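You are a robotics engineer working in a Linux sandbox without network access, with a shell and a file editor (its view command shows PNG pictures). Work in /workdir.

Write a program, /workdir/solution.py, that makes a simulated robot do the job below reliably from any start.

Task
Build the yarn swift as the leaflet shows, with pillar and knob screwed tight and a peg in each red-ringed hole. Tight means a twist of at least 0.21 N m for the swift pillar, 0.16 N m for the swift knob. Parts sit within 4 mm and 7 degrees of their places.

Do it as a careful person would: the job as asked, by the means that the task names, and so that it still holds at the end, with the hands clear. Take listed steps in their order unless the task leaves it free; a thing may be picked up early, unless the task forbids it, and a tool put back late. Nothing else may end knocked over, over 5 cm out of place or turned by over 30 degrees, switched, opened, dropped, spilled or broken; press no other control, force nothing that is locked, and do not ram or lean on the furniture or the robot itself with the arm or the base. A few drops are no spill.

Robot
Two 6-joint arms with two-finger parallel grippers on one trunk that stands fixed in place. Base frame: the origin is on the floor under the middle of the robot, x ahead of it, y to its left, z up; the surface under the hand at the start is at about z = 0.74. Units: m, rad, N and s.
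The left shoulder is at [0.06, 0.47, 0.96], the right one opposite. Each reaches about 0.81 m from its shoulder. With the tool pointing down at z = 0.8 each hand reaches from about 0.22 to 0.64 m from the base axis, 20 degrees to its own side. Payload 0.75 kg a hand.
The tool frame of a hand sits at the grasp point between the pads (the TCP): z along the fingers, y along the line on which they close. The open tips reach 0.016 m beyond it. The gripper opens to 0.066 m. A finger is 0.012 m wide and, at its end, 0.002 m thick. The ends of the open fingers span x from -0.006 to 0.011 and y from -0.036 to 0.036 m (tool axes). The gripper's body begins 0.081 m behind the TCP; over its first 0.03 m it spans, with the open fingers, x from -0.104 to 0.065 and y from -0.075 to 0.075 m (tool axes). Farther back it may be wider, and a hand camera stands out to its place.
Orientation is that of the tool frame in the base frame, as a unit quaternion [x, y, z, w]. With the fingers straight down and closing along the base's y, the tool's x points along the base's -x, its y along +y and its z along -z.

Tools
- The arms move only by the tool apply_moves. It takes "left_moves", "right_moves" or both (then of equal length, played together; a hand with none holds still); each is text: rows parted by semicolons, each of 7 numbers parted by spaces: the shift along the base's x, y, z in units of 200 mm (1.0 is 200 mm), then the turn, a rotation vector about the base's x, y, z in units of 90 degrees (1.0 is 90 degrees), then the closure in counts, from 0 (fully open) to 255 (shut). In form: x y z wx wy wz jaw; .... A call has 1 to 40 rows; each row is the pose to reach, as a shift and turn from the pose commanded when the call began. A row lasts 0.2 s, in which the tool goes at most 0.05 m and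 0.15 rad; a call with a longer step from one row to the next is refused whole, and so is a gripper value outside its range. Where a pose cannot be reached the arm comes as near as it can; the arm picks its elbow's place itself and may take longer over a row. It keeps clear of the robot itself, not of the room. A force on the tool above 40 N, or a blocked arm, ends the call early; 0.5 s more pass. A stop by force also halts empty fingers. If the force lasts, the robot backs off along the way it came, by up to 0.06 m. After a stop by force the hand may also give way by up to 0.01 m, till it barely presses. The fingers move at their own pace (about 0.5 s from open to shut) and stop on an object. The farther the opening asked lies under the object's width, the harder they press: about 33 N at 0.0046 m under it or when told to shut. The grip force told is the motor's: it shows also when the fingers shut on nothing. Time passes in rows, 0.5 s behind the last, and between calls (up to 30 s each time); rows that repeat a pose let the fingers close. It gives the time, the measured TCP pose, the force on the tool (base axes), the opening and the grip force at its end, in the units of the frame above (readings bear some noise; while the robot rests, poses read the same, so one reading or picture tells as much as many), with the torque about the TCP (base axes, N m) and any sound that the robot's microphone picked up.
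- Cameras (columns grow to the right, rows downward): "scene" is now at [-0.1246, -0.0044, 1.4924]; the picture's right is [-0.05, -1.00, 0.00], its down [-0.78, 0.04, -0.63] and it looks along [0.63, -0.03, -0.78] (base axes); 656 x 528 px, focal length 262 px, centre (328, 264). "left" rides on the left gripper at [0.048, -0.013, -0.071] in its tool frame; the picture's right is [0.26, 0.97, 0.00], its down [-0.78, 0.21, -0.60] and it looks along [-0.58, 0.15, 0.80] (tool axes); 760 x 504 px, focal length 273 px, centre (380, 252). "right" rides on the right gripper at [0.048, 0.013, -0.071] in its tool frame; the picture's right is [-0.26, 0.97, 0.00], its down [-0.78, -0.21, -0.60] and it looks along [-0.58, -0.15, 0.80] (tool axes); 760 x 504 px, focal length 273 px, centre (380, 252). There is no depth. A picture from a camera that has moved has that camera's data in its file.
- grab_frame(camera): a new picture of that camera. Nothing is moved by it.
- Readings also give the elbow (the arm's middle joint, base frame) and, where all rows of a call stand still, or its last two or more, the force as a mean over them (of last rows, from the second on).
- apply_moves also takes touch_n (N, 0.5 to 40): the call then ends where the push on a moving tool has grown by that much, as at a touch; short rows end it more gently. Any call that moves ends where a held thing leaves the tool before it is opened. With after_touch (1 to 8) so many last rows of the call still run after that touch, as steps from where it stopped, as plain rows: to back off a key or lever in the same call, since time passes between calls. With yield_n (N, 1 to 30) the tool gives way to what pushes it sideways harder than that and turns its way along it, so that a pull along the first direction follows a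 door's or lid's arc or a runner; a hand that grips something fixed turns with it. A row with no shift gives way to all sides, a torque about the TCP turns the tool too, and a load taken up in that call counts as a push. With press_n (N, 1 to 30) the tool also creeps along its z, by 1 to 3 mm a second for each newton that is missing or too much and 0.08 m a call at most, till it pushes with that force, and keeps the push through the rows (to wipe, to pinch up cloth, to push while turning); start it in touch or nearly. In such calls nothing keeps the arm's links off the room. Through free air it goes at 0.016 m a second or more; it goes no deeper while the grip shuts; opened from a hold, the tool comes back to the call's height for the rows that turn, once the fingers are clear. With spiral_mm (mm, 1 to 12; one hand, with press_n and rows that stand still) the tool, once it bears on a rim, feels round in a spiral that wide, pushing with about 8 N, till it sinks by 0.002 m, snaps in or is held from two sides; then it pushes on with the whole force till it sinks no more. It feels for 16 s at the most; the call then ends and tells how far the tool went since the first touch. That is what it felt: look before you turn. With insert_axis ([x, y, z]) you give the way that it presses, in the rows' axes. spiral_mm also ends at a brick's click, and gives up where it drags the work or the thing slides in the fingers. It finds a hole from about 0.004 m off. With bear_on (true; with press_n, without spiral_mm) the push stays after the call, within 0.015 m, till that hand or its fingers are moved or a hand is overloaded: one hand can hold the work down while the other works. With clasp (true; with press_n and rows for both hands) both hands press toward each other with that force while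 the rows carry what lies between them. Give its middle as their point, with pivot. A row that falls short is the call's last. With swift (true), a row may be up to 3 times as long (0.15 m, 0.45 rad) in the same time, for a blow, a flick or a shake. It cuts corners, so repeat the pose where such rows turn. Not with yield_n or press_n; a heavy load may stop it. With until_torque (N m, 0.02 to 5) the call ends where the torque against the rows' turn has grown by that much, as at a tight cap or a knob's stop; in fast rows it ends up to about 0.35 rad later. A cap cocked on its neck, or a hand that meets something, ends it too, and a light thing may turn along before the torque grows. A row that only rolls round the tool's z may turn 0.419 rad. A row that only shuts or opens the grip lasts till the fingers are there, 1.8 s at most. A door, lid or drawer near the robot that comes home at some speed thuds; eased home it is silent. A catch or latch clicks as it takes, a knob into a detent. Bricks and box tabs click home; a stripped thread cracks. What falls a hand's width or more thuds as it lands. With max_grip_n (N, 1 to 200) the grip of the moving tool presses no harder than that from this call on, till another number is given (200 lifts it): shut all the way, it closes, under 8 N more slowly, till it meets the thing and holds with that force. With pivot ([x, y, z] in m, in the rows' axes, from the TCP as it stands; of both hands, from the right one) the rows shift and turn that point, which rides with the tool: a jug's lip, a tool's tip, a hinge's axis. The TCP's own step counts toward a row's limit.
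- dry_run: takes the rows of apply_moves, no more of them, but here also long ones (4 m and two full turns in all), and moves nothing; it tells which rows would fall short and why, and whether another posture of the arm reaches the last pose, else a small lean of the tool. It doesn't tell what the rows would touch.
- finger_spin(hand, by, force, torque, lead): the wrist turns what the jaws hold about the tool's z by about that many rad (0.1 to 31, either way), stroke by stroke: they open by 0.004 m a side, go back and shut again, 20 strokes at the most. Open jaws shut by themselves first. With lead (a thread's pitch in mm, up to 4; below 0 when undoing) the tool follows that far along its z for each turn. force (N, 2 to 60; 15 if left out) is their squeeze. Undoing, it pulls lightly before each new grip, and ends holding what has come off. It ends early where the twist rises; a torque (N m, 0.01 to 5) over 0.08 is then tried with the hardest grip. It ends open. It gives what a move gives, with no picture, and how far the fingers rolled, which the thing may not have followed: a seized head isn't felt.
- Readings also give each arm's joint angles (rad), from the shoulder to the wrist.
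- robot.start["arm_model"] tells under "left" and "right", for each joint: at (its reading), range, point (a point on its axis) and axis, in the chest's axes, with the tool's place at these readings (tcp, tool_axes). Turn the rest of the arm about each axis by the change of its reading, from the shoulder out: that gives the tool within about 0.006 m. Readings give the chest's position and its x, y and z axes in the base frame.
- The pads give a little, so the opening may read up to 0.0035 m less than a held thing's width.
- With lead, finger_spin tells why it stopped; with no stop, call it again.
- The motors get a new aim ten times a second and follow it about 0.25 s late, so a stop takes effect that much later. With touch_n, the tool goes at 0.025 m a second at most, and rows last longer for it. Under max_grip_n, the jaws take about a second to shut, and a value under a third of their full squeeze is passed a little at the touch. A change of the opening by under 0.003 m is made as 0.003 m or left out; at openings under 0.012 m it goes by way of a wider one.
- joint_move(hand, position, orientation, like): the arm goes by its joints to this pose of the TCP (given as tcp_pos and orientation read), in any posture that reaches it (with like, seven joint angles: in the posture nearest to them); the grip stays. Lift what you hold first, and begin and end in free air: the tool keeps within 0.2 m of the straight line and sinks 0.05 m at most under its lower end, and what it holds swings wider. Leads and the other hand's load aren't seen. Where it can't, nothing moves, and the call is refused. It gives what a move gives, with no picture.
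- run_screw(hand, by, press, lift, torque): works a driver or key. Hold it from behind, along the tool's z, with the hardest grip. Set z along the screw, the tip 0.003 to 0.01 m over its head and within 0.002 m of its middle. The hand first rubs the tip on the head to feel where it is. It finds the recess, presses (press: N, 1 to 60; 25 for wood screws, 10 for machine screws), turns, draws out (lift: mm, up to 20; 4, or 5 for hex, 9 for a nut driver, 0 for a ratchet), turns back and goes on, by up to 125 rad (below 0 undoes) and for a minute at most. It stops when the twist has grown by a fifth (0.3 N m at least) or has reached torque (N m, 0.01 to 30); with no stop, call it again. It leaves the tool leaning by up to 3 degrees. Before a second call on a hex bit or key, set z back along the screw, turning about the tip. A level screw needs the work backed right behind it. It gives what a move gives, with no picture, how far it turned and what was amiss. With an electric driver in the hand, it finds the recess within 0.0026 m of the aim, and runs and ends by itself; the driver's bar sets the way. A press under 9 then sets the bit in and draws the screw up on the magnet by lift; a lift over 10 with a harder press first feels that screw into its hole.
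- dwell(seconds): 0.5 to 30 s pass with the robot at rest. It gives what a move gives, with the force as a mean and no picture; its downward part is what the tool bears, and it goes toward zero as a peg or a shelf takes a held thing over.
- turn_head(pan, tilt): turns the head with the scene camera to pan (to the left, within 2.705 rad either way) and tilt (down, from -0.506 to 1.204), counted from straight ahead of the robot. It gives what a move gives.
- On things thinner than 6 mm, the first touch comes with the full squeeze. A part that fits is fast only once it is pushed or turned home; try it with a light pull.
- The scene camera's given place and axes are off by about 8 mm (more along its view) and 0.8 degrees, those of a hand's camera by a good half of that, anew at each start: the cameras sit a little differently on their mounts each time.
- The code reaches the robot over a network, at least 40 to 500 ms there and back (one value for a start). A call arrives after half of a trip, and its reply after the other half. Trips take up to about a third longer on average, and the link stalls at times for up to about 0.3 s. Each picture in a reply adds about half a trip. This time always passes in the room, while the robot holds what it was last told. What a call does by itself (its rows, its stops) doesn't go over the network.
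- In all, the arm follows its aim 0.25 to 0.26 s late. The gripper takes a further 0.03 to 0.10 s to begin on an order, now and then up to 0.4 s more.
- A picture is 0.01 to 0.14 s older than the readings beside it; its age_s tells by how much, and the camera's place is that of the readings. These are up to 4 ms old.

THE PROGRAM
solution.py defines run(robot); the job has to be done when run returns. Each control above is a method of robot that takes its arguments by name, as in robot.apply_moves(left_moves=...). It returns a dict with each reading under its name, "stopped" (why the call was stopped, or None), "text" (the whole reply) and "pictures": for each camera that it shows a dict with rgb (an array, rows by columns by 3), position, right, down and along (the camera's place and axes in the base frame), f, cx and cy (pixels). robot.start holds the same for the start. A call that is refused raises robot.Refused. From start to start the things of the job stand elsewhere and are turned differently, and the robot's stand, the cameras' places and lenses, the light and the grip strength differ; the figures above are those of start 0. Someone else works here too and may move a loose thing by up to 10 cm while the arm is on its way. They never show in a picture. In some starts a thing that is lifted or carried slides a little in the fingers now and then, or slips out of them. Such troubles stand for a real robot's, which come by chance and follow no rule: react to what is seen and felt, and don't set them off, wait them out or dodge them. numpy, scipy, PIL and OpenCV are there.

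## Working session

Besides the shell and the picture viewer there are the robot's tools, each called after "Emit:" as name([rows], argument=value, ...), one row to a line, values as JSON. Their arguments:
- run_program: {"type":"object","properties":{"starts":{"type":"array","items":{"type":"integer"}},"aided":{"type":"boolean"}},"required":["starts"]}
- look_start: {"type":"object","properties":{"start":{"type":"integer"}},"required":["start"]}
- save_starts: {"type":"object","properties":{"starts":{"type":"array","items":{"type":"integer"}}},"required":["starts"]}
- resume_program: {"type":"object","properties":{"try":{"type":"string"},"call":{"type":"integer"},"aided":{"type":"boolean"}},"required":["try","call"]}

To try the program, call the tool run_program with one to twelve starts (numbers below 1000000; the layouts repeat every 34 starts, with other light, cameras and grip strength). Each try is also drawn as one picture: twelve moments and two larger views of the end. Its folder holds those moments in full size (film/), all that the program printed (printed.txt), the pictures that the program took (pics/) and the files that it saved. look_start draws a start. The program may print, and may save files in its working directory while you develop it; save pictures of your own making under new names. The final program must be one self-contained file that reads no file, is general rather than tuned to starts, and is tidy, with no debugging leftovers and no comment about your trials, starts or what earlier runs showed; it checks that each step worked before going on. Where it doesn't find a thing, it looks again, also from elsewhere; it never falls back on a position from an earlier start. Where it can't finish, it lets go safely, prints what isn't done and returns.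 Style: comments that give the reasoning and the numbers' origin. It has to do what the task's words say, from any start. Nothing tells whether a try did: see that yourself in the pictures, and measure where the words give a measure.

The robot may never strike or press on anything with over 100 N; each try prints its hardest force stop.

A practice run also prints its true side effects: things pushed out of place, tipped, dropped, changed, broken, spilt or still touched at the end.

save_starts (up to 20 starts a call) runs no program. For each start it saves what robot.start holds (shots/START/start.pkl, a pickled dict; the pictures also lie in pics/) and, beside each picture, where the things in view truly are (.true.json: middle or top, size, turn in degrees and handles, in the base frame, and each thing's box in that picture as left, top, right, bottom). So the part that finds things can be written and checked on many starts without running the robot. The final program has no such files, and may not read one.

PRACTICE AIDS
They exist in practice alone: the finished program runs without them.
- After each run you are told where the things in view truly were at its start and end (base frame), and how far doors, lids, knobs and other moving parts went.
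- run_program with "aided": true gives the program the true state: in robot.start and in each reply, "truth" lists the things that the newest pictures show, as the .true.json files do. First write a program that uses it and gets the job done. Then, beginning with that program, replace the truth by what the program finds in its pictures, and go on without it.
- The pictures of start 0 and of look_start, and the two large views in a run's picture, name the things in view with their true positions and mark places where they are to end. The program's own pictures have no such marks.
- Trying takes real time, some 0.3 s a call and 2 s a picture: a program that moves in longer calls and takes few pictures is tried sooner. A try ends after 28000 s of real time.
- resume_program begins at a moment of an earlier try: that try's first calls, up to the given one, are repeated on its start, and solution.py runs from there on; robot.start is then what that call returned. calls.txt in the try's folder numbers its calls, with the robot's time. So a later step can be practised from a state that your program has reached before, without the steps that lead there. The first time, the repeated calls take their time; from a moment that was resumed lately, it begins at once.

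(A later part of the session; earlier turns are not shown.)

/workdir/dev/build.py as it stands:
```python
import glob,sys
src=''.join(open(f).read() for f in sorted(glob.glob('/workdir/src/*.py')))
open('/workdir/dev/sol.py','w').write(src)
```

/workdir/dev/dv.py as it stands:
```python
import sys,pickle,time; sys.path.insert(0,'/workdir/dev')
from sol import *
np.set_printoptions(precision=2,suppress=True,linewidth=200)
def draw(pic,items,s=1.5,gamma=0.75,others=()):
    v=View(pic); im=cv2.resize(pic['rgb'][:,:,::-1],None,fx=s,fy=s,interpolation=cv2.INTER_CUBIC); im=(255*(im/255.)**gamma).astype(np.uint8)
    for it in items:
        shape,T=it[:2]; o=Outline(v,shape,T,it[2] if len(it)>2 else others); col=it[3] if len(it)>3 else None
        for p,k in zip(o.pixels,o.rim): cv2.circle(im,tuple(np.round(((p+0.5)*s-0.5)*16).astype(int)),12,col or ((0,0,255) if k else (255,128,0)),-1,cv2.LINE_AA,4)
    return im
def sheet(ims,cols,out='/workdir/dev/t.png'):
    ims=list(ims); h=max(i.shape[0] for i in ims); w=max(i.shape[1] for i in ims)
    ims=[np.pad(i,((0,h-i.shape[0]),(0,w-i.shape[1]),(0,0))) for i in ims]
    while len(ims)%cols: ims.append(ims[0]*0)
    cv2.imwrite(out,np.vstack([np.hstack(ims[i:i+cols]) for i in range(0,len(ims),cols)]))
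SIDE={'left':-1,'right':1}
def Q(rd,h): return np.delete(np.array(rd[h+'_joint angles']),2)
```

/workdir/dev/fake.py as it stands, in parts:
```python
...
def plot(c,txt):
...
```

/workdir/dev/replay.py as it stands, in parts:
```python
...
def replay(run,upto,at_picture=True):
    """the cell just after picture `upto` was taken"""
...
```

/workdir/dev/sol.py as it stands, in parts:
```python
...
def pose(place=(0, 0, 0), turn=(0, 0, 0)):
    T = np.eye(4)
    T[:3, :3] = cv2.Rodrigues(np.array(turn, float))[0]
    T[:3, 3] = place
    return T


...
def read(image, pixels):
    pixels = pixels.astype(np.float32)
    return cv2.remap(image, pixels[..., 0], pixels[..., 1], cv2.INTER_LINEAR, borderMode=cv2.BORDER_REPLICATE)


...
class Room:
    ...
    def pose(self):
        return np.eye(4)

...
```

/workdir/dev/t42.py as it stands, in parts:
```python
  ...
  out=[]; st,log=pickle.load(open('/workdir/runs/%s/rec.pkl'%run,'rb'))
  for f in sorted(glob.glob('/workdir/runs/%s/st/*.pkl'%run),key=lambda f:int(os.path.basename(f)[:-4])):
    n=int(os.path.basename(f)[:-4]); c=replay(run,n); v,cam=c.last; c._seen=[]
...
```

```bash
cd /workdir; cat src/50_cell.py src/65_find.py src/70_skills.py
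```

```text
# ---------------------------------------------------------------- the workplace

ON_TABLE = spread((0, 0, 0.2), (0.1, 0.1, 0))  # how truly a thing lies on the table
PLAY = spread((0.3, 0.3, 0.2), (0.5, 0.5, 0.7))  # how truly a fitted part sits
HEAD_SIGMA = spread((8, 8, 14), 0.8)  # the task's figures for the head camera's mount


class Cell:
    """The robot, the things, and the pictures that keep track of them."""

    def __init__(self, robot):
        self.robot, self.belief, self.random = robot, Belief(), np.random.default_rng(0)
        self.room, self.table = Room(self.belief), None
        self.head = Frame(self.room, np.eye(4), HEAD_SIGMA)
        self.guess = Frame(self.room, np.eye(4), np.ones(6))  # stands in for a thing while a place is tried for it
        self.left, self.right = self.arms = [Arm(robot, self.belief, name) for name in ("left", "right")]
        self.things = make_things(self.room)
        (self.leaflet, self.foot, self.cross, self.lower, self.upper, self.block, self.pillar, self.knob,
         self.ring, *self.pegs) = self.things
        self.twins = {self.foot: self.cross, self.cross: self.foot, self.lower: self.upper, self.upper: self.lower}
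        self.sockets = [seat(self.block, along, 4, 0, 16) for along in (-75, -25, 25, 75)]
        for peg, socket in zip(self.pegs, self.sockets):
            peg.put(self.block, socket.place, spread((0.7, 0.7, 0.5), (1.2, 1.2, 0.1)))
            peg.found = peg.sure = True
        for arm in self.arms:
            self.find_fingers(arm, View(robot.start["pictures"][arm.name]))

    def find_fingers(self, arm, view):
        """Where the fingers appear tells how the camera sits on the hand."""
        T, _, covariance = self.belief.expect(arm, arm.camera)
        match = match_shape(view, fingers_shape(arm.width), T, covariance, [])
        if match is not None and match.support > 0.8:
            self.belief.absorb(arm, arm.camera, match)

    def view(self, camera):
        name = "scene" if camera is self.head else camera.parent.name
        picture = self.robot.grab_frame(camera=name)["pictures"][name]
        if camera is self.head:
            camera.rest = camera_pose(picture)
        return View(picture)

    def riders(self, thing):
        return [other for other in self.things if other is not thing and other.root() is thing]

    def obstacles(self, *left_out):
        return [(thing.shape, thing.pose()) for thing in self.things if thing.known() and thing not in left_out]

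    def in_sight(self, camera, *left_out):
        """All that may hide something: shapes, their poses in the camera's axes, and margins."""
        back = inv(camera.pose())
        return ([(shape, back @ T, MM) for shape, T in self.obstacles(*left_out)]
                + [(fingers_shape(arm.width), back @ arm.pose(), 0.7 * MM) for arm in self.arms if arm.camera is camera])

    def match(self, view, camera, thing, frame):
        """Matches a thing where it is believed to be, or else at a guess, to which all that rides on it is moved along."""
        shape, members = thing.shape, [thing] + self.riders(thing) * (frame is not thing)
        if self.cross in members[1:]:
            shape = shape.joined(self.cross.shape, self.cross.local())
        T, _, covariance = self.belief.expect(frame, camera)
        match = match_shape(view, shape, T, covariance, self.in_sight(camera, *members))
        if match is None:
            return None
        # In the hand's shade the ring is no whiter than the table. The head's pixels span 4 mm or so.
        match.support *= match.colour > 0.5 or (thing is self.ring and frame is thing)
        match.support *= thing not in self.pegs or norm(match.T[:3, 3] - T[:3, 3]) < 0.02  # else it may be the next peg
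        match.support *= match.exposed > 0.4 or frame is thing  # a sliver fits anywhere
        match.information *= 0.1 if camera is self.head else 1
        if frame is thing and (thing is self.block or thing in self.twins and thing.root() is self.cross.parent):
            match.fixed = match.fixed[1:]  # the ends are often out of view, but pegs or crossing bars stand in
        elif frame is thing and thing.shape.paint == GREEN:
            match.fixed += 0.15  # the notch's edges are faint in the dark green
        if not thing.round:
            # The sides of a bar are glossy and narrow, so its roll is not trusted to less than 2 degrees.
            roll = np.r_[0.02 * Y, X]
            told = match.information @ roll
            match.information -= np.outer(told, told) / (roll @ told + (2 * DEG) ** -2)
        return match

    def confirm(self, view, camera, thing):
        """Whether the picture shows the thing about where it is believed to be, which is then refined.

        None if that place is hidden."""
        match = self.match(view, camera, thing, thing)
        if match and match.support > 0.8 and match.surprise > 5:
            thing.loosen(spread(2, 2))  # so clear a picture counts for more than the belief
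            match = self.match(view, camera, thing, thing)
        if match and match.convincing():
            self.belief.absorb(thing, camera, match)
        return match and bool(match.convincing())

    def confirm_moved(self, view, camera, thing):
        """The same for a thing that may have slid in the fingers, or been nudged along with what it rides on."""
        before = self.belief.P.copy()
        if thing.parent in self.arms:
            thing.loosen(spread((6, 0.5, 6), (4, 12, 4)))
        else:
            thing.root().loosen(spread((5, 5, 0), (0, 0, 5)))
            thing.loosen(spread((0.5, 0.5, 0), (3, 3, 0)) * (thing in self.pegs))  # pegs lean in their holes
        good = self.confirm(view, camera, thing)
        if not good:
            self.belief.P = before
        return good

    def locate(self, view, camera, thing):
        """Finds a thing in a picture: where it is believed to be, or else anywhere on the table."""
        slack = 3 + 60 * thing.shape.radius  # how far off, in millimetres, seek may be
        sigma, riders = ON_TABLE + spread((slack, slack, 0), (0, 0, 5)), self.riders(thing)
        match = thing.known() and self.match(view, camera, thing, thing)
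        options = [(match.merit() + 0.1, match, None)] if match and match.convincing() else []
        if not options or match.merit() < 0.8:
            for T in seek(view, camera.pose(), thing.shape, thing.rests, self.in_sight(camera, thing, *riders), self.table):
                # What has parts on it must keep its sense, which its outline alone does not tell.
                if not (thing.known() and riders and T[:3, 0] @ thing.pose()[:3, 0] < 0.75):
                    self.guess.put(self.room, T, sigma)
                    match = self.match(view, camera, thing, self.guess)
                    options += [(match.merit(), match, T)] if match and match.convincing() else []
        if not options:
            return False
        _, match, T = max(options, key=lambda option: option[0])
        seen, twin = thing, self.twins.get(thing)
        if T is not None:
            if twin and not twin.known() and shows_notch(view, thing.shape, match.T) != (thing in (self.foot, self.lower)):
                seen = twin
            seen.put(self.room, T, sigma)
            seen.found = True
        self.belief.absorb(seen, camera, match)
        return seen is thing or self.locate(view, camera, thing)

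    def refine(self, view, camera, *left_out):
        """Refines all things near a hand's camera, those that fill most of the picture first. Gives those seen."""
        distance = {thing: norm(thing.middle() - camera.pose()[:3, 3]) for thing in self.things
                    if thing.known() and thing not in (self.leaflet, *left_out)}
        return [thing for thing in sorted(distance, key=lambda thing: distance[thing] / thing.shape.radius)
                if distance[thing] < 0.4 and self.confirm(view, camera, thing)]

    def look(self, arm, *wanted):
        """Takes a picture with the hand's camera, and notes for the wanted things whether it shows them."""
        view = self.view(arm.camera)
        seen = self.refine(view, arm.camera)
        # Any bar of the swift tells where its foot is, and a bar tells where the one is that crosses it.
        seen += [thing.root() for thing in seen if not thing.round]
        seen += [twin for bar, twin in self.twins.items() if bar in seen and bar.root() is twin.root()]
        for thing in wanted:
            thing.sure = thing in seen or bool(self.confirm_moved(view, arm.camera, thing))

    def require(self, arm, *wanted):
        self.look(arm, *wanted)
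        for thing in wanted:
            if not thing.sure:
                raise Trouble(f"the {arm.name} camera does not show the {thing.name} where it should be")


# ---------------------------------------------------------------- going about and looking for things

class Finder(Cell):
    """Moves the hands through free air, and uses them and the head to find things."""

    def travel(self, arm, goal):
        """Goes to the goal, or to as little above it as leaves room."""
        load, obstacles = np.zeros((0, 4)), self.obstacles(arm.held)
        if arm.held:
            load = np.c_[moved(arm.held.local(), arm.held.balls[:, :3]), arm.held.balls[:, 3]]
        start, goal = (clear_above(arm, q, obstacles, load) for q in (arm.angles(), goal))
        if norm(start - arm.angles()) > 0.01:
            arm.slide(forward(arm.side, start)[0], 0.02)
        for via in free_route(arm, goal, obstacles, load):
            q = arm.angles()
            if via[4] * q[4] < 0:
                # joint_move takes the wrist past straight only if the roll joints keep still meanwhile.
                before, after = q + np.outer(ramp(np.sign(q[4]) * np.array([0.2, -0.2]), q[4], via[4]), via - q)
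                after[3::2] = before[3::2]
                arm.cruise(before)
                arm.jump(after)
            arm.cruise(via)

    def park(self, *arms):
        """Off to its own side, clear of the other arm and of the head's view."""
        for arm in arms:
            home = backward(arm.side, tool_pose((0.36, -0.58 * arm.side, 1.03))[None])[0, 0]
            if norm(arm.angles() - home) > 0.3:
                self.travel(arm, home)

    def go(self, arm, q):
        self.park(self.arms[arm is self.left])
        self.travel(arm, q)

    def overview(self):
        self.park(*self.arms)
        view = self.view(self.head)
        self.table = find_table(view, self.head.pose())
        return view

    def inspect(self, thing, place):
        """Seeks a thing around a place with the camera of the nearer hand, and then with that of the other."""
        for arm in sorted(self.arms, key=lambda arm: norm(place - shoulder(arm.side))):
            q = viewing_posture(arm, thing, place, self.obstacles())
            if q is None:
                continue
            self.go(arm, q)
            arm.grip(FULL_OPENING)
            view = self.view(arm.camera)
            if thing.parent is self.room:
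                thing.sure = self.locate(view, arm.camera, thing)
                if not thing.sure and not self.riders(thing):
                    thing.lose(self.room)
                self.refine(view, arm.camera, thing)
            else:
                thing.sure = thing in self.refine(view, arm.camera) or self.confirm_moved(view, arm.camera, thing)
            for other in self.things:
                if other.parent is self.room and not other.known() and other not in (thing, self.leaflet):
                    self.locate(view, arm.camera, other)
            if thing.sure:
                return True
        return False

    def find(self, thing):
        """Looks for a thing where it was, then where the head sees it, then all over the table."""
        if thing.known() and self.inspect(thing, thing.middle()):
            return
        if not self.riders(thing):
            thing.lose(self.room)
        places = np.mgrid[0.3:0.75:0.2, -0.66:0.7:0.22, TABLE:TABLE + 1].reshape(3, -1).T
        places = sorted(places, key=lambda place: norm(place - thing.middle()))
        if self.locate(self.overview(), self.head, thing):
            places.insert(0, thing.middle())
        if not any(self.inspect(thing, place) for place in places):
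            raise Trouble(f"the {thing.name} is nowhere to be seen")

    def start_afresh(self):
        """Forgets what was learnt about the joints and the head, in case that a false match has spoilt it."""
        for index, sigma in [(arm.offset, OFFSET_SIGMA) for arm in self.arms] + [(self.head.index, HEAD_SIGMA)]:
            self.belief.restart(index, np.diag(sigma ** 2))
        for thing in self.things:
            if thing.parent is self.room:
                thing.put(self.room, thing.pose(), ON_TABLE + spread((15, 15, 0), (0, 0, 5)))
                thing.sure = False

    def take_stock(self):
        """Checks with the head that all is where it was, and looks closely at whatever is new or in doubt."""
        view = self.overview()
        for thing in self.things:
            if thing.parent is not self.room:
                continue
            if thing is self.leaflet or not thing.known():
                self.locate(view, self.head, thing)
            elif self.confirm(view, self.head, thing) is False:
                thing.sure = False
        while doubtful := [thing for thing in self.things if not thing.sure and thing is not self.leaflet]:
            self.find(max(doubtful, key=Thing.known))


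# ---------------------------------------------------------------- handling one part

LEEWAY = 2 * MM  # a part may be let go this far above the table, if the fingers reach a little below it


class Handler(Finder):
    """Takes parts, carries them and sets them down."""

    def hover(self, arm, q, height):
        """Brings the hand to at least a height above the pose that it has at these joint angles."""
        self.go(arm, near_angles(arm.side, raised(forward(arm.side, q)[0], height)[None], q)[0])

    def clasp(self, arm, thing, hold):
        """Comes down onto a thing, looking on the way, and shuts on it. Gives the tool's pose in its axes."""
        opening = hold.width + SPARE
        _, q = best_posture(arm, thing.pose() @ thing.approaches @ hold.tool, opening, self.obstacles(thing))
        tool = inv(thing.pose()) @ forward(arm.side, q)[0]
        arm.grip(opening)
        self.hover(arm, q, 0.06)
        for height in (0.065, 0.025, 0) if arm.miss(thing.pose() @ tool)[2] < -0.075 else (0.025, 0):
            self.require(arm, thing)
            arm.slide(raised(thing.pose() @ tool, height))
        arm.settle(thing.pose() @ tool, within=MM, tries=2)
        arm.grip(0)
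        # The pads give, and the fingers taper, so the opening reads up to 3.5 mm less than the part's width.
        if not -5 * MM < arm.width - hold.width < 2.5 * MM:
            thing.sure = False
            hold.cost += 0.5
            raise Trouble(f"the fingers shut to {arm.width / MM:.0f} mm on the {thing.name}")
        return tool

    def take(self, arm, thing, hold):
        tool = self.clasp(arm, thing, hold)
        arm.held, arm.hold = thing, hold
        thing.root().loosen(spread((1.5, 1.5, 0), (0, 0, 1)) * (thing.root() is not thing))
        thing.hand_over(arm)
        if not thing.round:
            slant = np.arcsin(tool[2, 1]) * np.sign(tool[1, 1])
            thing.rest = thing.rest @ turned(X, slant)
            thing.loosen(spread((10 * abs(slant), 0, 10 * abs(slant)), 5 * abs(slant)))
        thing.loosen(spread((1, 2, 1), (1.5, 2, 3)))
        thing.pin(moved(tool, TIP * MM), Y, 0, 0.4 * MM)
        arm.slide(raised(arm.pose(), 0.05))
        self.require(arm, thing)

    def bring(self, arm, T, height):
        """Carries the held thing to a height above the pose T, turned as suits the arm. Gives that turn."""
        thing = arm.held
        _, q = best_posture(arm, T @ thing.spins @ inv(thing.local()), arm.width + SPARE, self.obstacles(thing), height)
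        if q is None:
            raise Trouble(f"the {thing.name} cannot be brought there as it is held")
        spin = inv(T) @ forward(arm.side, q)[0] @ thing.local()
        if thing.round:
            spin = turned(Z, heading(spin[:3, 0]))
        self.hover(arm, q, height)
        return spin

    def let_go(self, arm):
        arm.held = None
        arm.grip(arm.width + SPARE)
        arm.slide(raised(arm.pose(), 0.06), 0.02)

    def put_down(self, arm, T):
        thing = arm.held
        spin = self.bring(arm, raised(T, LEEWAY), 0.05)
        self.look(arm, thing)
        tool = T @ spin @ inv(thing.local())
        arm.slide(raised(tool, 0.008))
        arm.slide(raised(tool, -MM), 0.004, learn=False)
        thing.hand_over(self.room)
        thing.loosen(spread((3, 3, 6), (6, 6, 3)))
        for point in np.vstack([np.eye(3), np.zeros(3)]) * 0.03:
            thing.pin(point, Z, moved(T @ spin, point)[2], 0.1 * MM)
        self.let_go(arm)
        self.require(arm, thing)
```

```bash
cd /workdir; cat src/75_fit.py src/40_arm.py
```

```text
# ---------------------------------------------------------------- joining parts

PITCH = 1.25 * MM  # of the coarser thread, from how far the pillar sinks in a turn
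ROLL_END = 2.8  # a stroke of the last joint runs from minus to plus this angle
SCREW_OPENING = 0.046
SEATED = 2.5 * MM  # the task allows 4 mm


class Fitter(Handler):
    """Puts parts onto and into each other."""

    def shaken(self, seat, turn=1):
        """At a touch the base may shift and turn (degrees) on the table, and the swift's arms may spin.

        The notches are a millimetre wider than the bars, which lets one bar turn against the other."""
        base = seat.base.root()
        base.loosen(spread((1.5, 1.5, 0), (0, 0, turn)))
        for bar, angle in ((self.cross, 0.8), (self.lower, 2 * turn), (self.upper, 0.8)):
            if bar.root() is base:
                bar.loosen(spread((0.2, 0.2, 0), (0.3, 0.3, angle)))

    def line_up(self, arm, seat):
        """Brings the held part just above where it starts to enter.

        Gives the tool's pose for each height of the part above its place, as it is believed at the time."""
        thing = arm.held
        spin = self.bring(arm, seat.pose(), seat.entry + 0.04)

        def tool(height):
            return raised(seat.pose() @ spin, height) @ inv(thing.local())

        for height in (0.009, 0.003):
            # The held part hides most of the pillar, but the feet tell where it is.
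            self.require(arm, thing, self.foot if seat.base is self.pillar else seat.base)
            arm.slide(tool(seat.entry + height))
        arm.settle(tool(seat.entry + 0.003), thing.local()[:3, 3])
        return tool

    def height(self, arm, tool):
        return -arm.miss(tool(0), arm.held.local()[:3, 3])[2]

    def sink(self, arm, tool, height):
        """Lowers the held part to a height, but pushes on what stops it with only 4 N or so. Gives the height reached."""
        now, step = self.height(arm, tool), np.clip(4 * arm.give(), 0.005, 0.009)
        while now > height + 1.5 * MM:
            before = now
            arm.slide(tool(max(height - 2 * MM, now - step)), 0.004, learn=False)
            now = self.height(arm, tool)
            if before - now < MM:
                break
        return now

    def work_in(self, arm, tool, height):
        """Lowers the held part, and circles it under a light push where it catches."""
        now = self.sink(arm, tool, height)
        for radius in (1.5 * MM, 2.5 * MM, 3.5 * MM):
            if now < height + 1.5 * MM:
                break
            circling = [pose(radius * min(1, (16 - k) / 4) * turned(Z, k * np.pi / 5)[:3, 0]) for k in range(17)]
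            arm.follow(arm.angles_for(circling @ tool(now - np.clip(2 * arm.give(), 0.0025, 0.005))), learn=False)
            now = self.sink(arm, tool, height)

    def insert(self, arm, seat):
        """Lowers the held part into its place, or onto its thread, and lets go of it only when it is seen to be down."""
        thing = arm.held
        seat.failures += 1
        for _ in range(3):
            tool = self.line_up(arm, seat)
            self.work_in(arm, tool, seat.thread)
            self.shaken(seat)
            self.look(arm, thing)
            if self.height(arm, tool) < seat.thread + SEATED:
                seat.failures = 0
                arm.press(0)
                thing.put(seat.base, raised(seat.place, seat.thread), PLAY + spread((0, 0, 1), 0))
                self.shaken(seat)
                self.let_go(arm)
                return self.require(arm, thing)
            arm.slide(tool(seat.entry + 0.03))
        raise Trouble(f"the {thing.name} does not go down into its place")

    def regrip(self, arm, thing, level):
        """Takes a part that is on its thread anew, with the last joint turned back and its axis on the part's."""
        arm.press(0)
        arm.grip(SCREW_OPENING)
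        arm.roll(-ROLL_END - 0.1 - arm.side * arm.reading[5])
        arm.roll(0.1)
        arm.idle_twists.append(arm.twist())
        self.require(arm, self.foot, thing)
        # The pads lie a little off the joint's axis, toward the camera.
        T = tool_pose(moved(thing.pose(), level * Z), heading(-arm.pose()[:3, 0])) @ pose(-MM * X)
        arm.slide(T)
        arm.settle(T, within=0.8 * MM, tries=3)
        arm.grip(0)
        if arm.width < 0.02:
            raise Trouble(f"the fingers missed the {thing.name}")

    def turn_on(self, arm, angle):
        """Turns the gripped part, and gives the twist that it takes. A reading scatters by 0.03 N m."""
        arm.roll(angle)
        return arm.twist() - np.mean(arm.idle_twists)

    def run_down(self, arm, height):
        """One stroke, in short steps where the seat may be near. Gives the twist if it rose; a free thread takes 0.04 N m."""
        while (room := ROLL_END - arm.side * arm.reading[5]) > 0.1:
            step = min(np.clip((height - 0.9 * MM) / PITCH * 2 * np.pi, 0.25, 1.4), room)
            height -= step / (2 * np.pi) * PITCH
            if (twist := self.turn_on(arm, step)) > 0.14:
                return twist
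        return None

    def tighten(self, arm, twist, torque):
        """Turns on till two readings are well past the torque. A seated part takes about 1 N m more for each rad."""
        twists = [0, twist]
        while len(twists) < 9 and sorted(twists)[-2] < torque + 0.09 and arm.side * arm.reading[5] < ROLL_END:
            twists.append(self.turn_on(arm, np.clip(torque + 0.15 - twists[-1], 0.06, 0.22)))
        return sorted(twists)[-2] > torque + 0.06

    def screw_home(self, arm, thing, seat, level, torque):
        """Screws a part down stroke by stroke, holding it at a level above its lower end, till it is tight."""
        for _ in range(12):
            self.regrip(arm, thing, level)
            height = seat.height(thing)
            arm.press(8)  # this keeps the feet from turning along
            twist = self.run_down(arm, height)
            tight = twist and height < SEATED and self.tighten(arm, twist, torque)
            self.shaken(seat, 10 if twist else 3)
            thing.put(seat.base, raised(seat.place, max(0, height - MM)), spread((0.4, 0.4, 1), (0.5, 0.5, 0.1)))
            if tight:
                arm.press(0)
                self.let_go(arm)
                return self.look(arm, self.foot, thing)
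        raise Trouble(f"the {thing.name} does not get tight")


# ---------------------------------------------------------------- one arm

FULL_OPENING = 0.066
# The joints are springs (N m per rad) with dry friction, so a joint comes to rest short of its command.
# These figures were read off the force and angle readings; the arm refines the last two as it moves.
STIFFNESS = np.array([70, 185, 165, 43, 68, 7.0])
DEAD_BAND = np.array([5, 13, 7, 2, 3, 4]) * 1e-3
JITTER = np.array([1, 2.5, 3.5, 2, 3.5, 2]) * 1e-3  # stick and slip leave each joint this far off at random
DROOP = np.array([0, -3, -2.5, 0, 0, 0]) * 1e-3  # rad for each N m of the hand's weight
# The true angles differ from their readings by a constant, by some bending, and by a rest that wanders.
OFFSET_SIGMA = np.array([25, 25, 25, 40, 40, 40]) * 1e-3
BENDING_SIGMA = np.array([1, 3, 4, 8, 8, 1]) * 1e-3
WANDER_SIGMA = np.array([1.5, 1.5, 2, 3, 3, 3]) * 1e-3
# The joints' ranges, cut where the arm would leave the table's room, stretch out straight or fold onto itself.
LOWEST = np.array([-0.9, -1.7, CRANK + 0.15, -3.03, -1.8, -3.03])
HIGHEST = np.array([1.9, 1.21, 2.8, 3.03, 2.17, 3.03])


def joint_torques(side, q, force, point=np.zeros(3)):
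    """The torques that a force at a point of the tool puts on the joints."""
    T, twists = forward(side, q)
    return twists.T @ np.r_[force, np.cross(moved(T, point), force)]


class Arm:
    """Moves the true tool, which is neither where it is read to be nor where it is told to go."""

    def __init__(self, robot, belief, name):
        self.robot, self.belief, self.name, self.side = robot, belief, name, 1 if name == "right" else -1
        self.offset, self.bending, self.wander = map(belief.reserve, (OFFSET_SIGMA, BENDING_SIGMA, WANDER_SIGMA))
        self.reading = self.held = self.hold = None
        self.note(robot.start)
        self.command, self.closure, self.opening = self.reading, 0, FULL_OPENING
        mount = inv(forward(self.side, self.reading)[0]) @ camera_pose(robot.start["pictures"][name])
        self.camera = Frame(self, mount, spread(4.5, 0.3))  # the task's figures for the mount
        # For each joint, its lead = bias + droop * weight + dead band * direction, as a small Kalman filter.
        self.leads = np.c_[np.zeros(6), DROOP, DEAD_BAND]
        self.lead_doubt = np.array([np.diag([0.005, 0.002, 0.4 * band]) ** 2 for band in DEAD_BAND])
        self.idle_twists = [0.06] * 3  # what the last joint reads (N m) when it turns an empty hand

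    def note(self, reply):
        """Takes in new readings. The joints are read in steps of 1.5 mrad; the tool's place is finer."""
        self.reply = reply
        self.width, self.torque = reply[self.name + "_width"], np.array(reply[self.name + "_torque"])
        q = np.delete(reply[self.name + "_joint angles"], 2)
        T, twists = forward(self.side, q)
        told = pose(reply[self.name + "_tcp_pos"], Rotation.from_quat(reply[self.name + "_orientation"]).as_rotvec())
        sigma = spread(0.15, 0.07)
        rows = adjoint(pose(-T[:3, 3])) @ twists / sigma[:, None]
        q = q + np.linalg.solve(rows.T @ rows + np.eye(6) / 0.0007 ** 2, rows.T @ (step_between(T, told) / sigma))
        if self.reading is not None:
            kept = np.exp(-norm(q - self.reading) / 1.5)
            self.belief.x[self.wander] *= kept
            self.belief.P[self.wander] *= kept
            self.belief.P[:, self.wander] *= kept
            self.belief.P[self.wander, self.wander] += np.diag(WANDER_SIGMA ** 2 * (1 - kept ** 2))
        self.reading, self.weight = q, self.weight_at(q)

    def load_at(self, q):
        if self.held is None:
            return np.zeros(6)
        return joint_torques(self.side, q, -self.held.weight * Z, moved(self.held.local(), self.held.shape.centre))

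    def weight_at(self, q):
        return joint_torques(self.side, q, -11 * Z, -0.12 * Z) + self.load_at(q)

    def error(self, weight):
        x = self.belief.x
        return x[self.offset] + x[self.wander] + x[self.bending] * weight

    def angles(self):
        return self.reading + self.error(self.weight)

    def pose(self):
        return forward(self.side, self.angles())[0]

    def twists(self):
        joints, twists = forward(self.side, self.angles())[1], np.zeros((6, len(self.belief.x)))
        twists[:, self.offset] = twists[:, self.wander] = joints
        twists[:, self.bending] = joints * self.weight
        return twists

    def strain(self, q):
        """A cost for each posture: it grows near a joint's end and near a straight wrist, and is infinite there."""
        told = q - self.error(self.weight)
        room = np.minimum(told - LOWEST, HIGHEST - told) / [0.1, 0.04, 0.1, 0.2, 0.08, 0.15]
        room = np.concatenate([room, abs(told[..., 4:5]) / 0.2], -1)
        return np.where(room.min(-1) > 1, np.sum(ramp(room, 3, 1) ** 2, -1), np.inf)

    def jump(self, q):
        """Goes by the joints through free air; unlike rows, this sets the command anew."""
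        q = np.clip(q - self.error(self.weight_at(q)), LOWEST, HIGHEST)
        T = forward(self.side, q)[0]
        try:
            self.note(self.robot.joint_move(hand=self.name, position=T[:3, 3].tolist(), like=np.insert(q, 2, 0).tolist(),
                                            orientation=Rotation.from_matrix(T[:3, :3]).as_quat().tolist()))
        except self.robot.Refused:
            self.play([q] * 3)
        self.command = near_angles(self.side, T[None], self.reading)[0]
        self.check_arrival()
        if abs(self.command - q).max() > 1:
            raise Trouble(f"the {self.name} wrist ended up the other way round")

    def check_arrival(self):
        if self.reply["stopped"] or "out of reach" in self.reply["text"]:
            # The motors then hold the arm where it is.
            self.command = self.reading + self.leads[:, 0] + self.leads[:, 1] * self.weight
            raise Trouble(f"the {self.name} arm did not get there: {self.reply['stopped'] or 'out of reach'}")

    def play(self, commands):
        """Sends the commands as rows, with more rows between those that lie too far apart."""
        rows, last = [], self.command
        for q in np.clip(commands, LOWEST, HIGHEST):
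            step = step_between(forward(self.side, last)[0], forward(self.side, q)[0])
            turn = abs(q - last)[5] / 0.4 if abs(q - last)[:5].max() < 1e-9 else abs(q - last).sum() / 0.14
            rows += list(np.linspace(last, q, 2 + int(max(norm(step[:3]) / 0.046, turn)))[1:])
            last = q
        for first in range(0, len(rows), 40):
            start, part = forward(self.side, self.command)[0], rows[first:first + 40]
            steps = [step_between(start, forward(self.side, q)[0]) / np.repeat([0.2, np.pi / 2], 3) for q in part]
            text = "; ".join(" ".join(f"{value:.6f}" for value in step) + f" {self.closure}" for step in steps)
            self.note(self.robot.apply_moves(**{self.name + "_moves": text}))
            self.command = part[-1]
            self.check_arrival()

    def follow(self, path, push=np.zeros(3), learn=True):
        """Goes through true joint angles, a row for each, with every joint told ahead by its lead.

        With a push (N), the joints are told further by what their springs need to exert it at the tool."""
        path = np.vstack([self.angles(), path])
        commands, directions = [], np.zeros(6)
        for k, q in enumerate(path[1:], 1):
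            # A joint that has next to no way to go is told the middle of its dead band, and so stays put.
            way = path[min(k + 2, len(path) - 1)] - path[max(k - 3, 0)]
            directions = np.where(abs(way) > 0.0008, np.sign(way), directions)
            weight = self.weight_at(q)
            terms = np.c_[np.ones(6), weight, directions]
            sag = (joint_torques(self.side, q, push) - self.load_at(q)) / STIFFNESS
            commands.append(q - self.error(weight) + np.sum(self.leads * terms, 1) + sag)
        self.play(commands + commands[-1:] * 2)
        for joint in np.flatnonzero(directions * learn):
            doubt, row = self.lead_doubt[joint], terms[joint]
            doubt[0, 0] += 0.001 ** 2 + 0.003 ** 2 * min(1, norm(path[-1] - path[0]))
            gain = doubt @ row / (row @ doubt @ row + JITTER[joint] ** 2)
            miss = self.command[joint] - self.reading[joint] - self.leads[joint] @ row - sag[joint]
            self.leads[joint] += gain * np.clip(miss, -0.02, 0.02)
            doubt -= np.outer(gain, row @ doubt)

    def cruise(self, q):
        """Goes along the straight line of joint angles. Short stages keep joint_move on it.

        A part that slips out at speed flies far, so a load is carried by rows, at about 0.1 m a second."""
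        start, way = self.angles(), abs(q - self.angles())
        if self.held:
            return self.follow(np.linspace(start, q, 3 + int(max(norm(way[:3]) / 0.05, way.sum() / 0.13)))[1:])
        for stage in np.linspace(start, q, 2 + int(way[:5].max() / 1.2))[1:]:
            self.jump(stage)

    def angles_for(self, poses):
        return near_angles(self.side, np.reshape(poses, (-1, 4, 4)), self.angles())

    def slide(self, T, pace=0.012, **options):
        """Goes straight to a pose nearby, by so many metres a row at most, and slows down before it."""
        start = self.pose()
        step = step_between(start, T)
        count = 1 + int(1.5 * max(norm(step[:3]), norm(step[3:]) / 10) / pace)
        shares = np.sin(np.linspace(0, np.pi / 2, count + 1)[1:])
        back = pose(-start[:3, 3]) @ start
        self.follow(self.angles_for([pose(start[:3, 3] + s * step[:3], s * step[3:]) @ back for s in shares]), **options)

    def miss(self, T, point=np.zeros(3)):
        """How far a point of the tool is from where the pose T would have it, and the turn that is lacking."""
        return step_between(self.pose() @ pose(point), T @ pose(point))

    def settle(self, T, point=np.zeros(3), within=0.4 * MM, tries=5):
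        """Corrects until the point is sideways within the distance; height and lean matter less."""
        for _ in range(tries):
            miss = self.miss(T, point)
            if norm(miss[:2]) < within and abs(miss[2]) < 3 * within and norm(miss[3:]) < 30 * within:
                return
            self.slide(T)

    def press(self, force):
        self.follow([self.angles()], -force * Z, learn=False)

    def roll(self, angle):
        """Turns the last joint alone, clockwise as the hand sees it."""
        self.play([self.command + np.eye(6)[5] * self.side * angle] * 2)

    def twist(self):
        """The clockwise torque on the last joint, its friction included."""
        return -self.torque @ forward(self.side, self.reading)[0][:3, 2]

    def give(self):
        """How far the tool has to be told past a touch for each newton that it is to press down."""
        return np.sum(joint_torques(self.side, self.reading, Z) ** 2 / STIFFNESS)

    def grip(self, width):
        self.opening = width or self.opening
        self.closure = int(np.clip(round(255 * (1 - width / FULL_OPENING)), 0, 255))
        self.play([self.command] * 3)
```

```bash
cd /workdir; cat dev/fake.py dev/fall.sh dev/replay.py dev/lg.sh; ls runs/037_start48 runs/037_start52 runs/037_start62; cat runs/037_start48/printed.txt | head -40
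```

```text
"""planning only: ideal arms, no pictures"""
from dv import *
import os,sol,json,glob,hook
LAY=pickle.load(open('/workdir/dev/layouts.pkl','rb'))
def jump(s,q): s.reading=s.command=np.clip(q,LOWEST,HIGHEST)
def follow(s,path,push=None,learn=True):
    q=np.array(path[-1]); 
    if not np.isfinite(s.strain(q)) and ((q<LOWEST)|(q>HIGHEST)).any(): s.cell.notes.append('LIMIT%s'%np.flatnonzero((q<LOWEST)|(q>HIGHEST)))
    jump(s,q)
def grip_(s,w): s.opening=w or s.opening; s.width=w or s.cell.want; s.closure=255*(w==0)
def roll(s,a): s.reading=s.command=s.reading+np.eye(6)[5]*s.side*a
Arm.jump,Arm.follow,Arm.grip,Arm.roll=jump,follow,grip_,roll
Arm.twist=lambda s,n=0:0.; Arm.note0=Arm.note
class Fake(Builder):
    def take_stock(s): s.park(*s.arms)
    def look(s,arm,*w):
        for t in w: t.sure=True
    def find(s,t): pass
    tried=None
    def fetch(s,t,last): s.tried=t,last; return super().fetch(t,last)
    def clasp(s,arm,t,hold):
        s.want=hold.width; s.notes.append('%s%s%+d'%(arm.name[0].upper(),hook.SHORT(t),999 if hold.width>.045 else round(np.arctan2(hold.tool[0,2],-hold.tool[2,2])/DEG)))
        c=hold_cost(arm,hold,t.pose()@t.approaches,s.obstacles(t))
        if c>2.2: s.notes[-1]+='(%.1f)'%c
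        T=super().clasp(arm,t,hold); sl=abs(arm.pose()[2,1])
        if sl>.1: s.notes[-1]+='~%d'%(np.arcsin(sl)/DEG)
        return T
    def line_up(s,arm,seat):
        t=arm.held; c=hold_cost(arm,Grip(inv(t.local()),arm.width,0),seat.pose()@t.spins,s.obstacles(t))
        if c>2.2: s.notes[-1]+='[%.1f]'%c
        return super().line_up(arm,seat)
    def run_down(s,*a): return True
    def tighten(s,*a): return True
    def free_hands(s): raise SystemError('trouble')
def setup(n):
    st=pickle.load(open('/workdir/shots/%d/start.pkl'%n,'rb'))
    class R: start=st; Refused=KeyError
    c=Fake(R); c.notes=[]; c.table,poses=LAY[n]
    for a in c.arms: a.cell=c
    for t in c.things:
        if t.name in poses:
            T=poses[t.name]; rest=max(t.rests,key=lambda r:r[2,2]*T[2,2]+r[2,0]*T[2,0]); F=T@inv(rest)
            t.put(c.room,pose([F[0,3],F[1,3],TABLE],Z*heading(F[:3,0]))@rest,ON_TABLE+1e-4); t.found=t.sure=True
    for f in glob.glob('/workdir/shots/%d/pics/*.true.json'%n):
        tr=json.load(open(f)); tr=tr if isinstance(tr,list) else tr.get('things',[])
        hook.from_truth(c,[x for x in tr if x['name'] not in('yarn peg','leaflet')])
    for t in c.things:
        if not t.known() and t is not c.leaflet:
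            sp=[T for T in (x.place for x,_ in c.spots(t,t.rests)) if (T[1,3]>0)==t.round and T[0,3]<.6 and T[2,2]<.5+(t is not c.pillar)]; t.put(c.room,sp[0],ON_TABLE+1e-4); t.found=t.sure=True; c.notes.append('?'+hook.SHORT(t))
    return c
def plot(c,txt):
    S=330; im=np.full((250,460,3),235,np.uint8); P=lambda p:np.round(np.c_[(.68-p[...,1].ravel())*S,(.9-p[...,0].ravel())*S]).astype(np.int32)
    cv2.line(im,tuple(P(np.array([c.table[0],.8]))[0]),tuple(P(np.array([c.table[0],-.8]))[0]),(0,140,255))
    for a in c.arms:
        for r,col in((.595,(0,0,200)),(.72,(200,150,150))): cv2.circle(im,tuple(P(shoulder(a.side))[0]),int(r*S),col,1,cv2.LINE_AA)
    for t in c.things:
        if t.known():
            for k,p in zip(t.shape.corners,t.shape.paints): cv2.fillConvexPoly(im,cv2.convexHull(P(moved(t.pose(),k))),[(60,110,30),(130,200,230),(30,40,110),(0,190,220),(255,160,160),(60,140,220)][p],cv2.LINE_AA)
    cv2.putText(im,txt,(3,245),0,.42,(0,0,0),1,cv2.LINE_AA); return im
def go(n):
    c=setup(n); t0=time.time(); f0=c.foot.pose()
    try:
        for name,step in c.steps(): c.take_stock(); step()
    except Trouble as e:
        c.notes.append('** '+str(e).replace('no hand can take the ','').replace(' where it has to go',''))
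        if c.tried: t,last=c.tried; c.notes.append('first %s last %s'%(np.round(c.costs_at(t,t.pose()).min(1),1),np.round(last.min(1),1)))
    os.makedirs('fk',exist_ok=True); cv2.imwrite('fk/%d.png'%n,plot(c,str(n)+' '+' '.join(c.notes[-2:])))
    f=c.foot.pose(); print(n,'%.0fs'%(time.time()-t0),'hub',np.round(f0[:2,3],2),'->',np.round(f[:2,3],2),' '.join(c.notes),flush=True); return c
if __name__=='__main__':
    for n in map(int,sys.argv[1:]): go(n)
cd /workdir; python3 dev/build.py; cd dev; export OMP_NUM_THREADS=1
L=${@:-$(seq 0 33)}; echo $L | xargs -n1 -P2 python3 fake.py > f0.txt 2>&1; sort -n f0.txt > f1.txt
python3 - <<'P'
from dv import *
bad=[l.split()[0] for l in open('f1.txt') if '**' in l]; print('bad',bad)
if bad: sheet([cv2.imread('fk/%s.png'%n) for n in bad],4)
P
"""replays a recorded try offline; stops at a given call"""
from ex import *
class Stop(BaseException): pass
class Refused(Exception): pass
class Tape:
    def __init__(s,run,upto):
        s.start,s.tape=pickle.load(open('/workdir/runs/%s/rec.pkl'%run,'rb')); s.k=0; s.upto=upto; s.Refused=Refused
    def __getattr__(s,name):
        if name.startswith('__'): raise AttributeError(name)
        def call(**kw):
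            if s.k>=s.upto: raise Stop()
            n,k,out=s.tape[s.k]
            if n!=name and name=='joint_move': raise Refused('refused')
            s.k+=1
            if n!=name: print('DIVERGED at',s.k,n,name); raise Stop()
            return out
        return call
CELLS=[]
after(Builder,'__init__',lambda s,o,*a:CELLS.append(s))
def replay(run,upto,at_picture=True):
    """the cell just after picture `upto` was taken"""
    os.makedirs('/tmp/rp',exist_ok=True); os.chdir('/tmp/rp')
    f='/workdir/runs/%s/st/%03d.pkl'%(run,upto)
    if at_picture and os.path.exists(f):
        c,pic,camera=pickle.load(open(f,'rb')); c._seen=[]; c.robot.__dict__.update(pic=pic,n=upto); c.last=(View(pic),camera)
        for t,n in zip(c.things,make_things(Room(Belief()))): t.shape,t.balls,t.grips,t.rests,t.approaches=n.shape,n.balls,n.grips,n.rests,n.approaches
        return c
    robot=Rec(Tape(run,upto)); view=Cell.view
    def v(self,camera):
        out=view(self,camera)
        if at_picture and robot.n>=upto: self.last=(out,camera); raise Stop()
        return out
    Cell.view=v
    try: sol.run(robot)
    except Stop: pass
    finally: Cell.view=view
    flush()
    return CELLS[-1]
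#!/bin/bash
# brief log: lg.sh run [from-line-pattern]
grep -v "^   look" /workdir/runs/$1/log.txt | sed 's/np.float64//g' | cut -c1-${2:-150}
runs/037_start48:
calls.txt
cp224.pkl
cp259.pkl
cp292.pkl
cp337.pkl
cp412.pkl
cp99.pkl
film
film.png
log.txt
ov
pics
printed.txt
rec.pkl
solution.py
st

runs/037_start52:
calls.txt
cp133.pkl
cp242.pkl
cp301.pkl
cp335.pkl
cp366.pkl
film
film.png
log.txt
ov
pics
printed.txt
rec.pkl
solution.py
st

runs/037_start62:
calls.txt
cp204.pkl
cp239.pkl
cp308.pkl
cp341.pkl
cp536.pkl
cp559.pkl
cp697.pkl
cp709.pkl
cp95.pkl
film
film.png
log.txt
ov
pics
printed.txt
rec.pkl
solution.py
st
Done: the feet crossed.
Done: the pillar screwed tight.
Done: the ring put on.
Done: the lower arm put on.
Done: the upper arm put on.
Trouble: no hand can take the peg 4 where it has to go.
Trouble: no hand can take the peg 4 where it has to go.
Trouble: no hand can take the peg 4 where it has to go.
Trouble: no hand can take the peg 4 where it has to go.
Trouble: no hand can take the peg 4 where it has to go.
Trouble: no hand can take the peg 4 where it has to go.
Trouble: no hand can take the peg 4 where it has to go.
Trouble: no hand can take the peg 4 where it has to go.
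Not done: the knob screwed tight, the arms set to their angle, the pegs put in, the arms' angle checked.
```

```bash
cd /workdir; cat runs/037_start52/printed.txt | head -40; cat src/20_shapes.py | sed -n 90,171p
```

```text
Done: the feet crossed.
Done: the pillar screwed tight.
Done: the ring put on.
Done: the lower arm put on.
Done: the upper arm put on.
Trouble: no hand can take the knob where it has to go.
Trouble: no hand can take the knob where it has to go.
Trouble: no hand can take the knob where it has to go.
Trouble: no hand can take the knob where it has to go.
Trouble: no hand can take the knob where it has to go.
Trouble: no hand can take the knob where it has to go.
Trouble: no hand can take the knob where it has to go.
Trouble: no hand can take the knob where it has to go.
Not done: the knob screwed tight, the arms set to their angle, the pegs put in, the arms' angle checked.
        points = points[np.unique(np.round(points / 0.009), axis=0, return_index=True)[1]]
        return np.c_[points, np.zeros(len(points))]

    def samples(self, random, count=150):
        """Points spread through the solids, and the paint of each."""
        sizes = np.array([norm(np.ptp(corners, axis=0)) for corners in self.corners])
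        chosen = np.searchsorted(np.cumsum(sizes), (np.arange(count) + 0.5) / count * sizes.sum())
        points = [random.dirichlet(np.full(len(self.corners[k]), 2 / len(self.corners[k]))) @ self.corners[k] for k in chosen]
        return np.array(points), np.array(self.paints)[chosen]

    def distance(self, points):
        """A lower bound of each point's distance from the shape, negative inside."""
        return np.min([(points @ planes[:, :3].T + planes[:, 3]).max(-1) for planes in self.planes], 0) - self.margin


def notched_bar(paint, length, width, height, notch_up, play, chamfer):
    end, wall = length / 2, width / 2 + play
    half = [(end, 0), (end, height), (wall + chamfer, height), (wall, height - chamfer), (wall, height / 2)]
    outline = half + [(-x, z) for x, z in half[::-1]]
    if not notch_up:
        outline = [(x, height - z) for x, z in outline[::-1]]
    bar = Shape(paint).loft([[(x, y, z) for x, z in outline] for y in (width / 2, -width / 2)])
    floor = 0 if notch_up else height / 2
    bar.box(-end, end, -width / 2, width / 2, floor, floor + height / 2)
    for x0, x1 in ((-end, -wall - chamfer / 2), (wall + chamfer / 2, end)):
        bar.box(x0, x1, -width / 2, width / 2, 0, height)
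    return bar


def swift_arm(notch_up):
    arm = notched_bar(PALE, 320, 30, 18, notch_up, 0.4, 1.5).mark(4.4, (0, 0, 9 if notch_up else 18))
    for sign in (-1, 1):
        for radius, x in ((5.1, 85), (5.1, 114), (5.1, 143), (11.3, 114)):
            arm.mark(radius, (sign * x, 0, 18))
    return arm


# A finger's sections (x from, x to, inner y, outer y, z) in the tool's axes, with y counted from its pad.
FINGER = np.array([(-1.6, 8.4, 0, 1.55, 14.7), (-12, 14.5, 2.8, 14.7, -15.3), (-20.7, 19.6, 5.2, 25.6, -40.3),
                   (-28, 32, 4, 26, -53), (-28, 32, 4, 26, -62), (-22, 29, 4, 26, -78)])


def finger_rings(sections, sign, width):
    return [rectangle(x0, x1, *sorted(sign * (y + width / MM / 2) for y in (y0, y1)), z) for x0, x1, y0, y1, z in sections]


def fingers_shape(width):
    """Both fingers at this opening. Only the straight edges of the tips are matched with pictures."""
    fingers = Shape(BLACK)
    for sign in (-1, 1):
        rings = finger_rings(FINGER, sign, width)
        fingers.loft(rings[1::-1]).solid(*rings[:3]).solid(*rings[2:])
    fingers.edges = fingers.edges[fingers.edges[:, 5] > 0]
    fingers.edges[:, 12] = SMOOTH
    return fingers


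@functools.lru_cache(maxsize=200)
def hand_balls(side, width):
    """Balls (x, y, z, radius) that cover the hand: fingers, rail, camera, the block opposite it, motor and wrist."""
    heights = (14.7, 7, -2, -12, -22, -32, -43, -55, -67)
    sections = np.array([np.interp(-np.array(heights), -FINGER[:, 4], column) for column in FINGER.T]).T
    rings = np.array([finger_rings(sections, sign, width) for sign in (-1, 1)])
    points = np.concatenate([rings, (rings + np.roll(rings, 1, 2))[:, :, 1::2] / 2], 2).reshape(-1, 3)
    body = ([(x, y, -88, 14) for x in (-10, 10) for y in range(-64, 65, 16)]
            + [(54, 13 * side, -83, 15), (35, 10 * side, -87, 8), (-55, 0, -122, 22), (-8, 0, -115, 38)]
            + [(x, y, -118, 24) for x in (-98, -78) for y in (-10, 10)] + [(0, 0, z, 45) for z in (-160, -200)])
    return np.vstack([np.c_[points, 0 * points[:, 0]], body]) * MM


STUDDED_FOOT = notched_bar(GREEN, 240, 36, 22, True, 0.5, 2).lathe([(3, 11), (3, 33), (2, 34)], BRASS)
CROSS_FOOT = notched_bar(GREEN, 240, 36, 22, False, 0.5, 2).mark(3.8, (0, 0, 22))
LOWER_BAR, UPPER_BAR = swift_arm(True), swift_arm(False)
PILLAR = (Shape(BROWN).lathe([(15, 0), (15, 34), (11, 40), (16, 45.8), (16, 50)])
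          .lathe([(4, 50), (4, 77.4), (2.9, 78.4), (2.9, 87.5), (2, 89.3)], BRASS))
RING = Shape(WHITE).lathe([(17, 0), (17, 9)]).mark(4.3, (0, 0, 9))
KNOB = Shape(BROWN).lathe([(8.5, 0), (8.5, 4)], BRASS).lathe([(14, 4), (14, 18.6), (7.4, 24)])
PEG = Shape(BROWN).lathe([(3.8, 0), (4.8, 1.2), (4.8, 15.8), (8, 15.8), (8, 61), (6.4, 76.5), (9, 89.6), (9, 94.8), (4.2, 99)])
BLOCK = Shape(ORANGE).loft([rectangle(-100, 100, -30, 30, z) for z in (0, 20)]).box(-100, 100, -30, 30, 0, 20)
# The leaflet is an A3 card that leans back. Only the head keeps track of it, so the hands stay a little farther off.
CARD = np.array([[(x, 0, 0), (x, 1, 0), (x, 147, 265), (x, 146, 265)] for x in (-210, 210)])
LEAFLET = Shape(WHITE, margin=0.01).loft(CARD).solid(*CARD)
```

```bash
cd /workdir/dev; export OMP_NUM_THREADS=1; python3 build.py >/dev/null 2>&1 || (cd ..; python3 dev/build.py); ls ../runs/037_start48/st | tail -2; ls ../runs/037_start52/st | tail -2; ls ../runs/037_start62/st | tail -2; cat > v1.py <<'E'
from replay import *
import glob,os
import importlib
src=open('/workdir/dev/fake.py').read()
exec(src[src.index('def plot'):src.index('def go')])
ims=[]
for run in ('037_start48','037_start52','037_start62'):
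    fs=sorted(glob.glob('/workdir/runs/%s/st/*.pkl'%run))
    for f in (fs[4],fs[-1]):
        n=int(os.path.basename(f)[:-4]); c=replay(run,n); ims.append(plot(c,run+' %d'%n))
    print(run,[(t.name,np.round(t.pose()[:3,3],3).tolist()) for t in c.things if t.parent is c.room], c.table)
sheet(ims,2)
E
python3 v1.py; grep -n "def sheet" -A8 dv.py
```

```text
409.pkl
412.pkl
399.pkl
402.pkl
705.pkl
709.pkl
037_start48 [('leaflet', [0.695, -0.123, 0.74]), ('studded foot', [0.365, -0.025, 0.74]), ('peg block', [0.504, 0.254, 0.74]), ('knob', [0.54, 0.1, 0.74])] (np.float64(0.235), np.float64(-0.8400000000000001), np.float64(0.645))
037_start52 [('leaflet', [0.681, -0.052, 0.74]), ('studded foot', [0.391, -0.087, 0.74]), ('peg block', [0.419, 0.258, 0.74]), ('knob', [0.255, 0.038, 0.74])] (np.float64(0.22999999999999998), np.float64(-0.75), np.float64(0.75))
037_start62 [('leaflet', [0.69, -0.077, 0.74]), ('studded foot', [0.303, -0.192, 0.74]), ('peg block', [0.391, 0.174, 0.74])] (np.float64(0.195), np.float64(-0.85), np.float64(0.645))
10:def sheet(ims,cols,out='/workdir/dev/t.png'):
11-    ims=list(ims); h=max(i.shape[0] for i in ims); w=max(i.shape[1] for i in ims)
12-    ims=[np.pad(i,((0,h-i.shape[0]),(0,w-i.shape[1]),(0,0))) for i in ims]
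13-    while len(ims)%cols: ims.append(ims[0]*0)
14-    cv2.imwrite(out,np.vstack([np.hstack(ims[i:i+cols]) for i in range(0,len(ims),cols)]))
15-SIDE={'left':-1,'right':1}
16-def Q(rd,h): return np.delete(np.array(rd[h+'_joint angles']),2)
```

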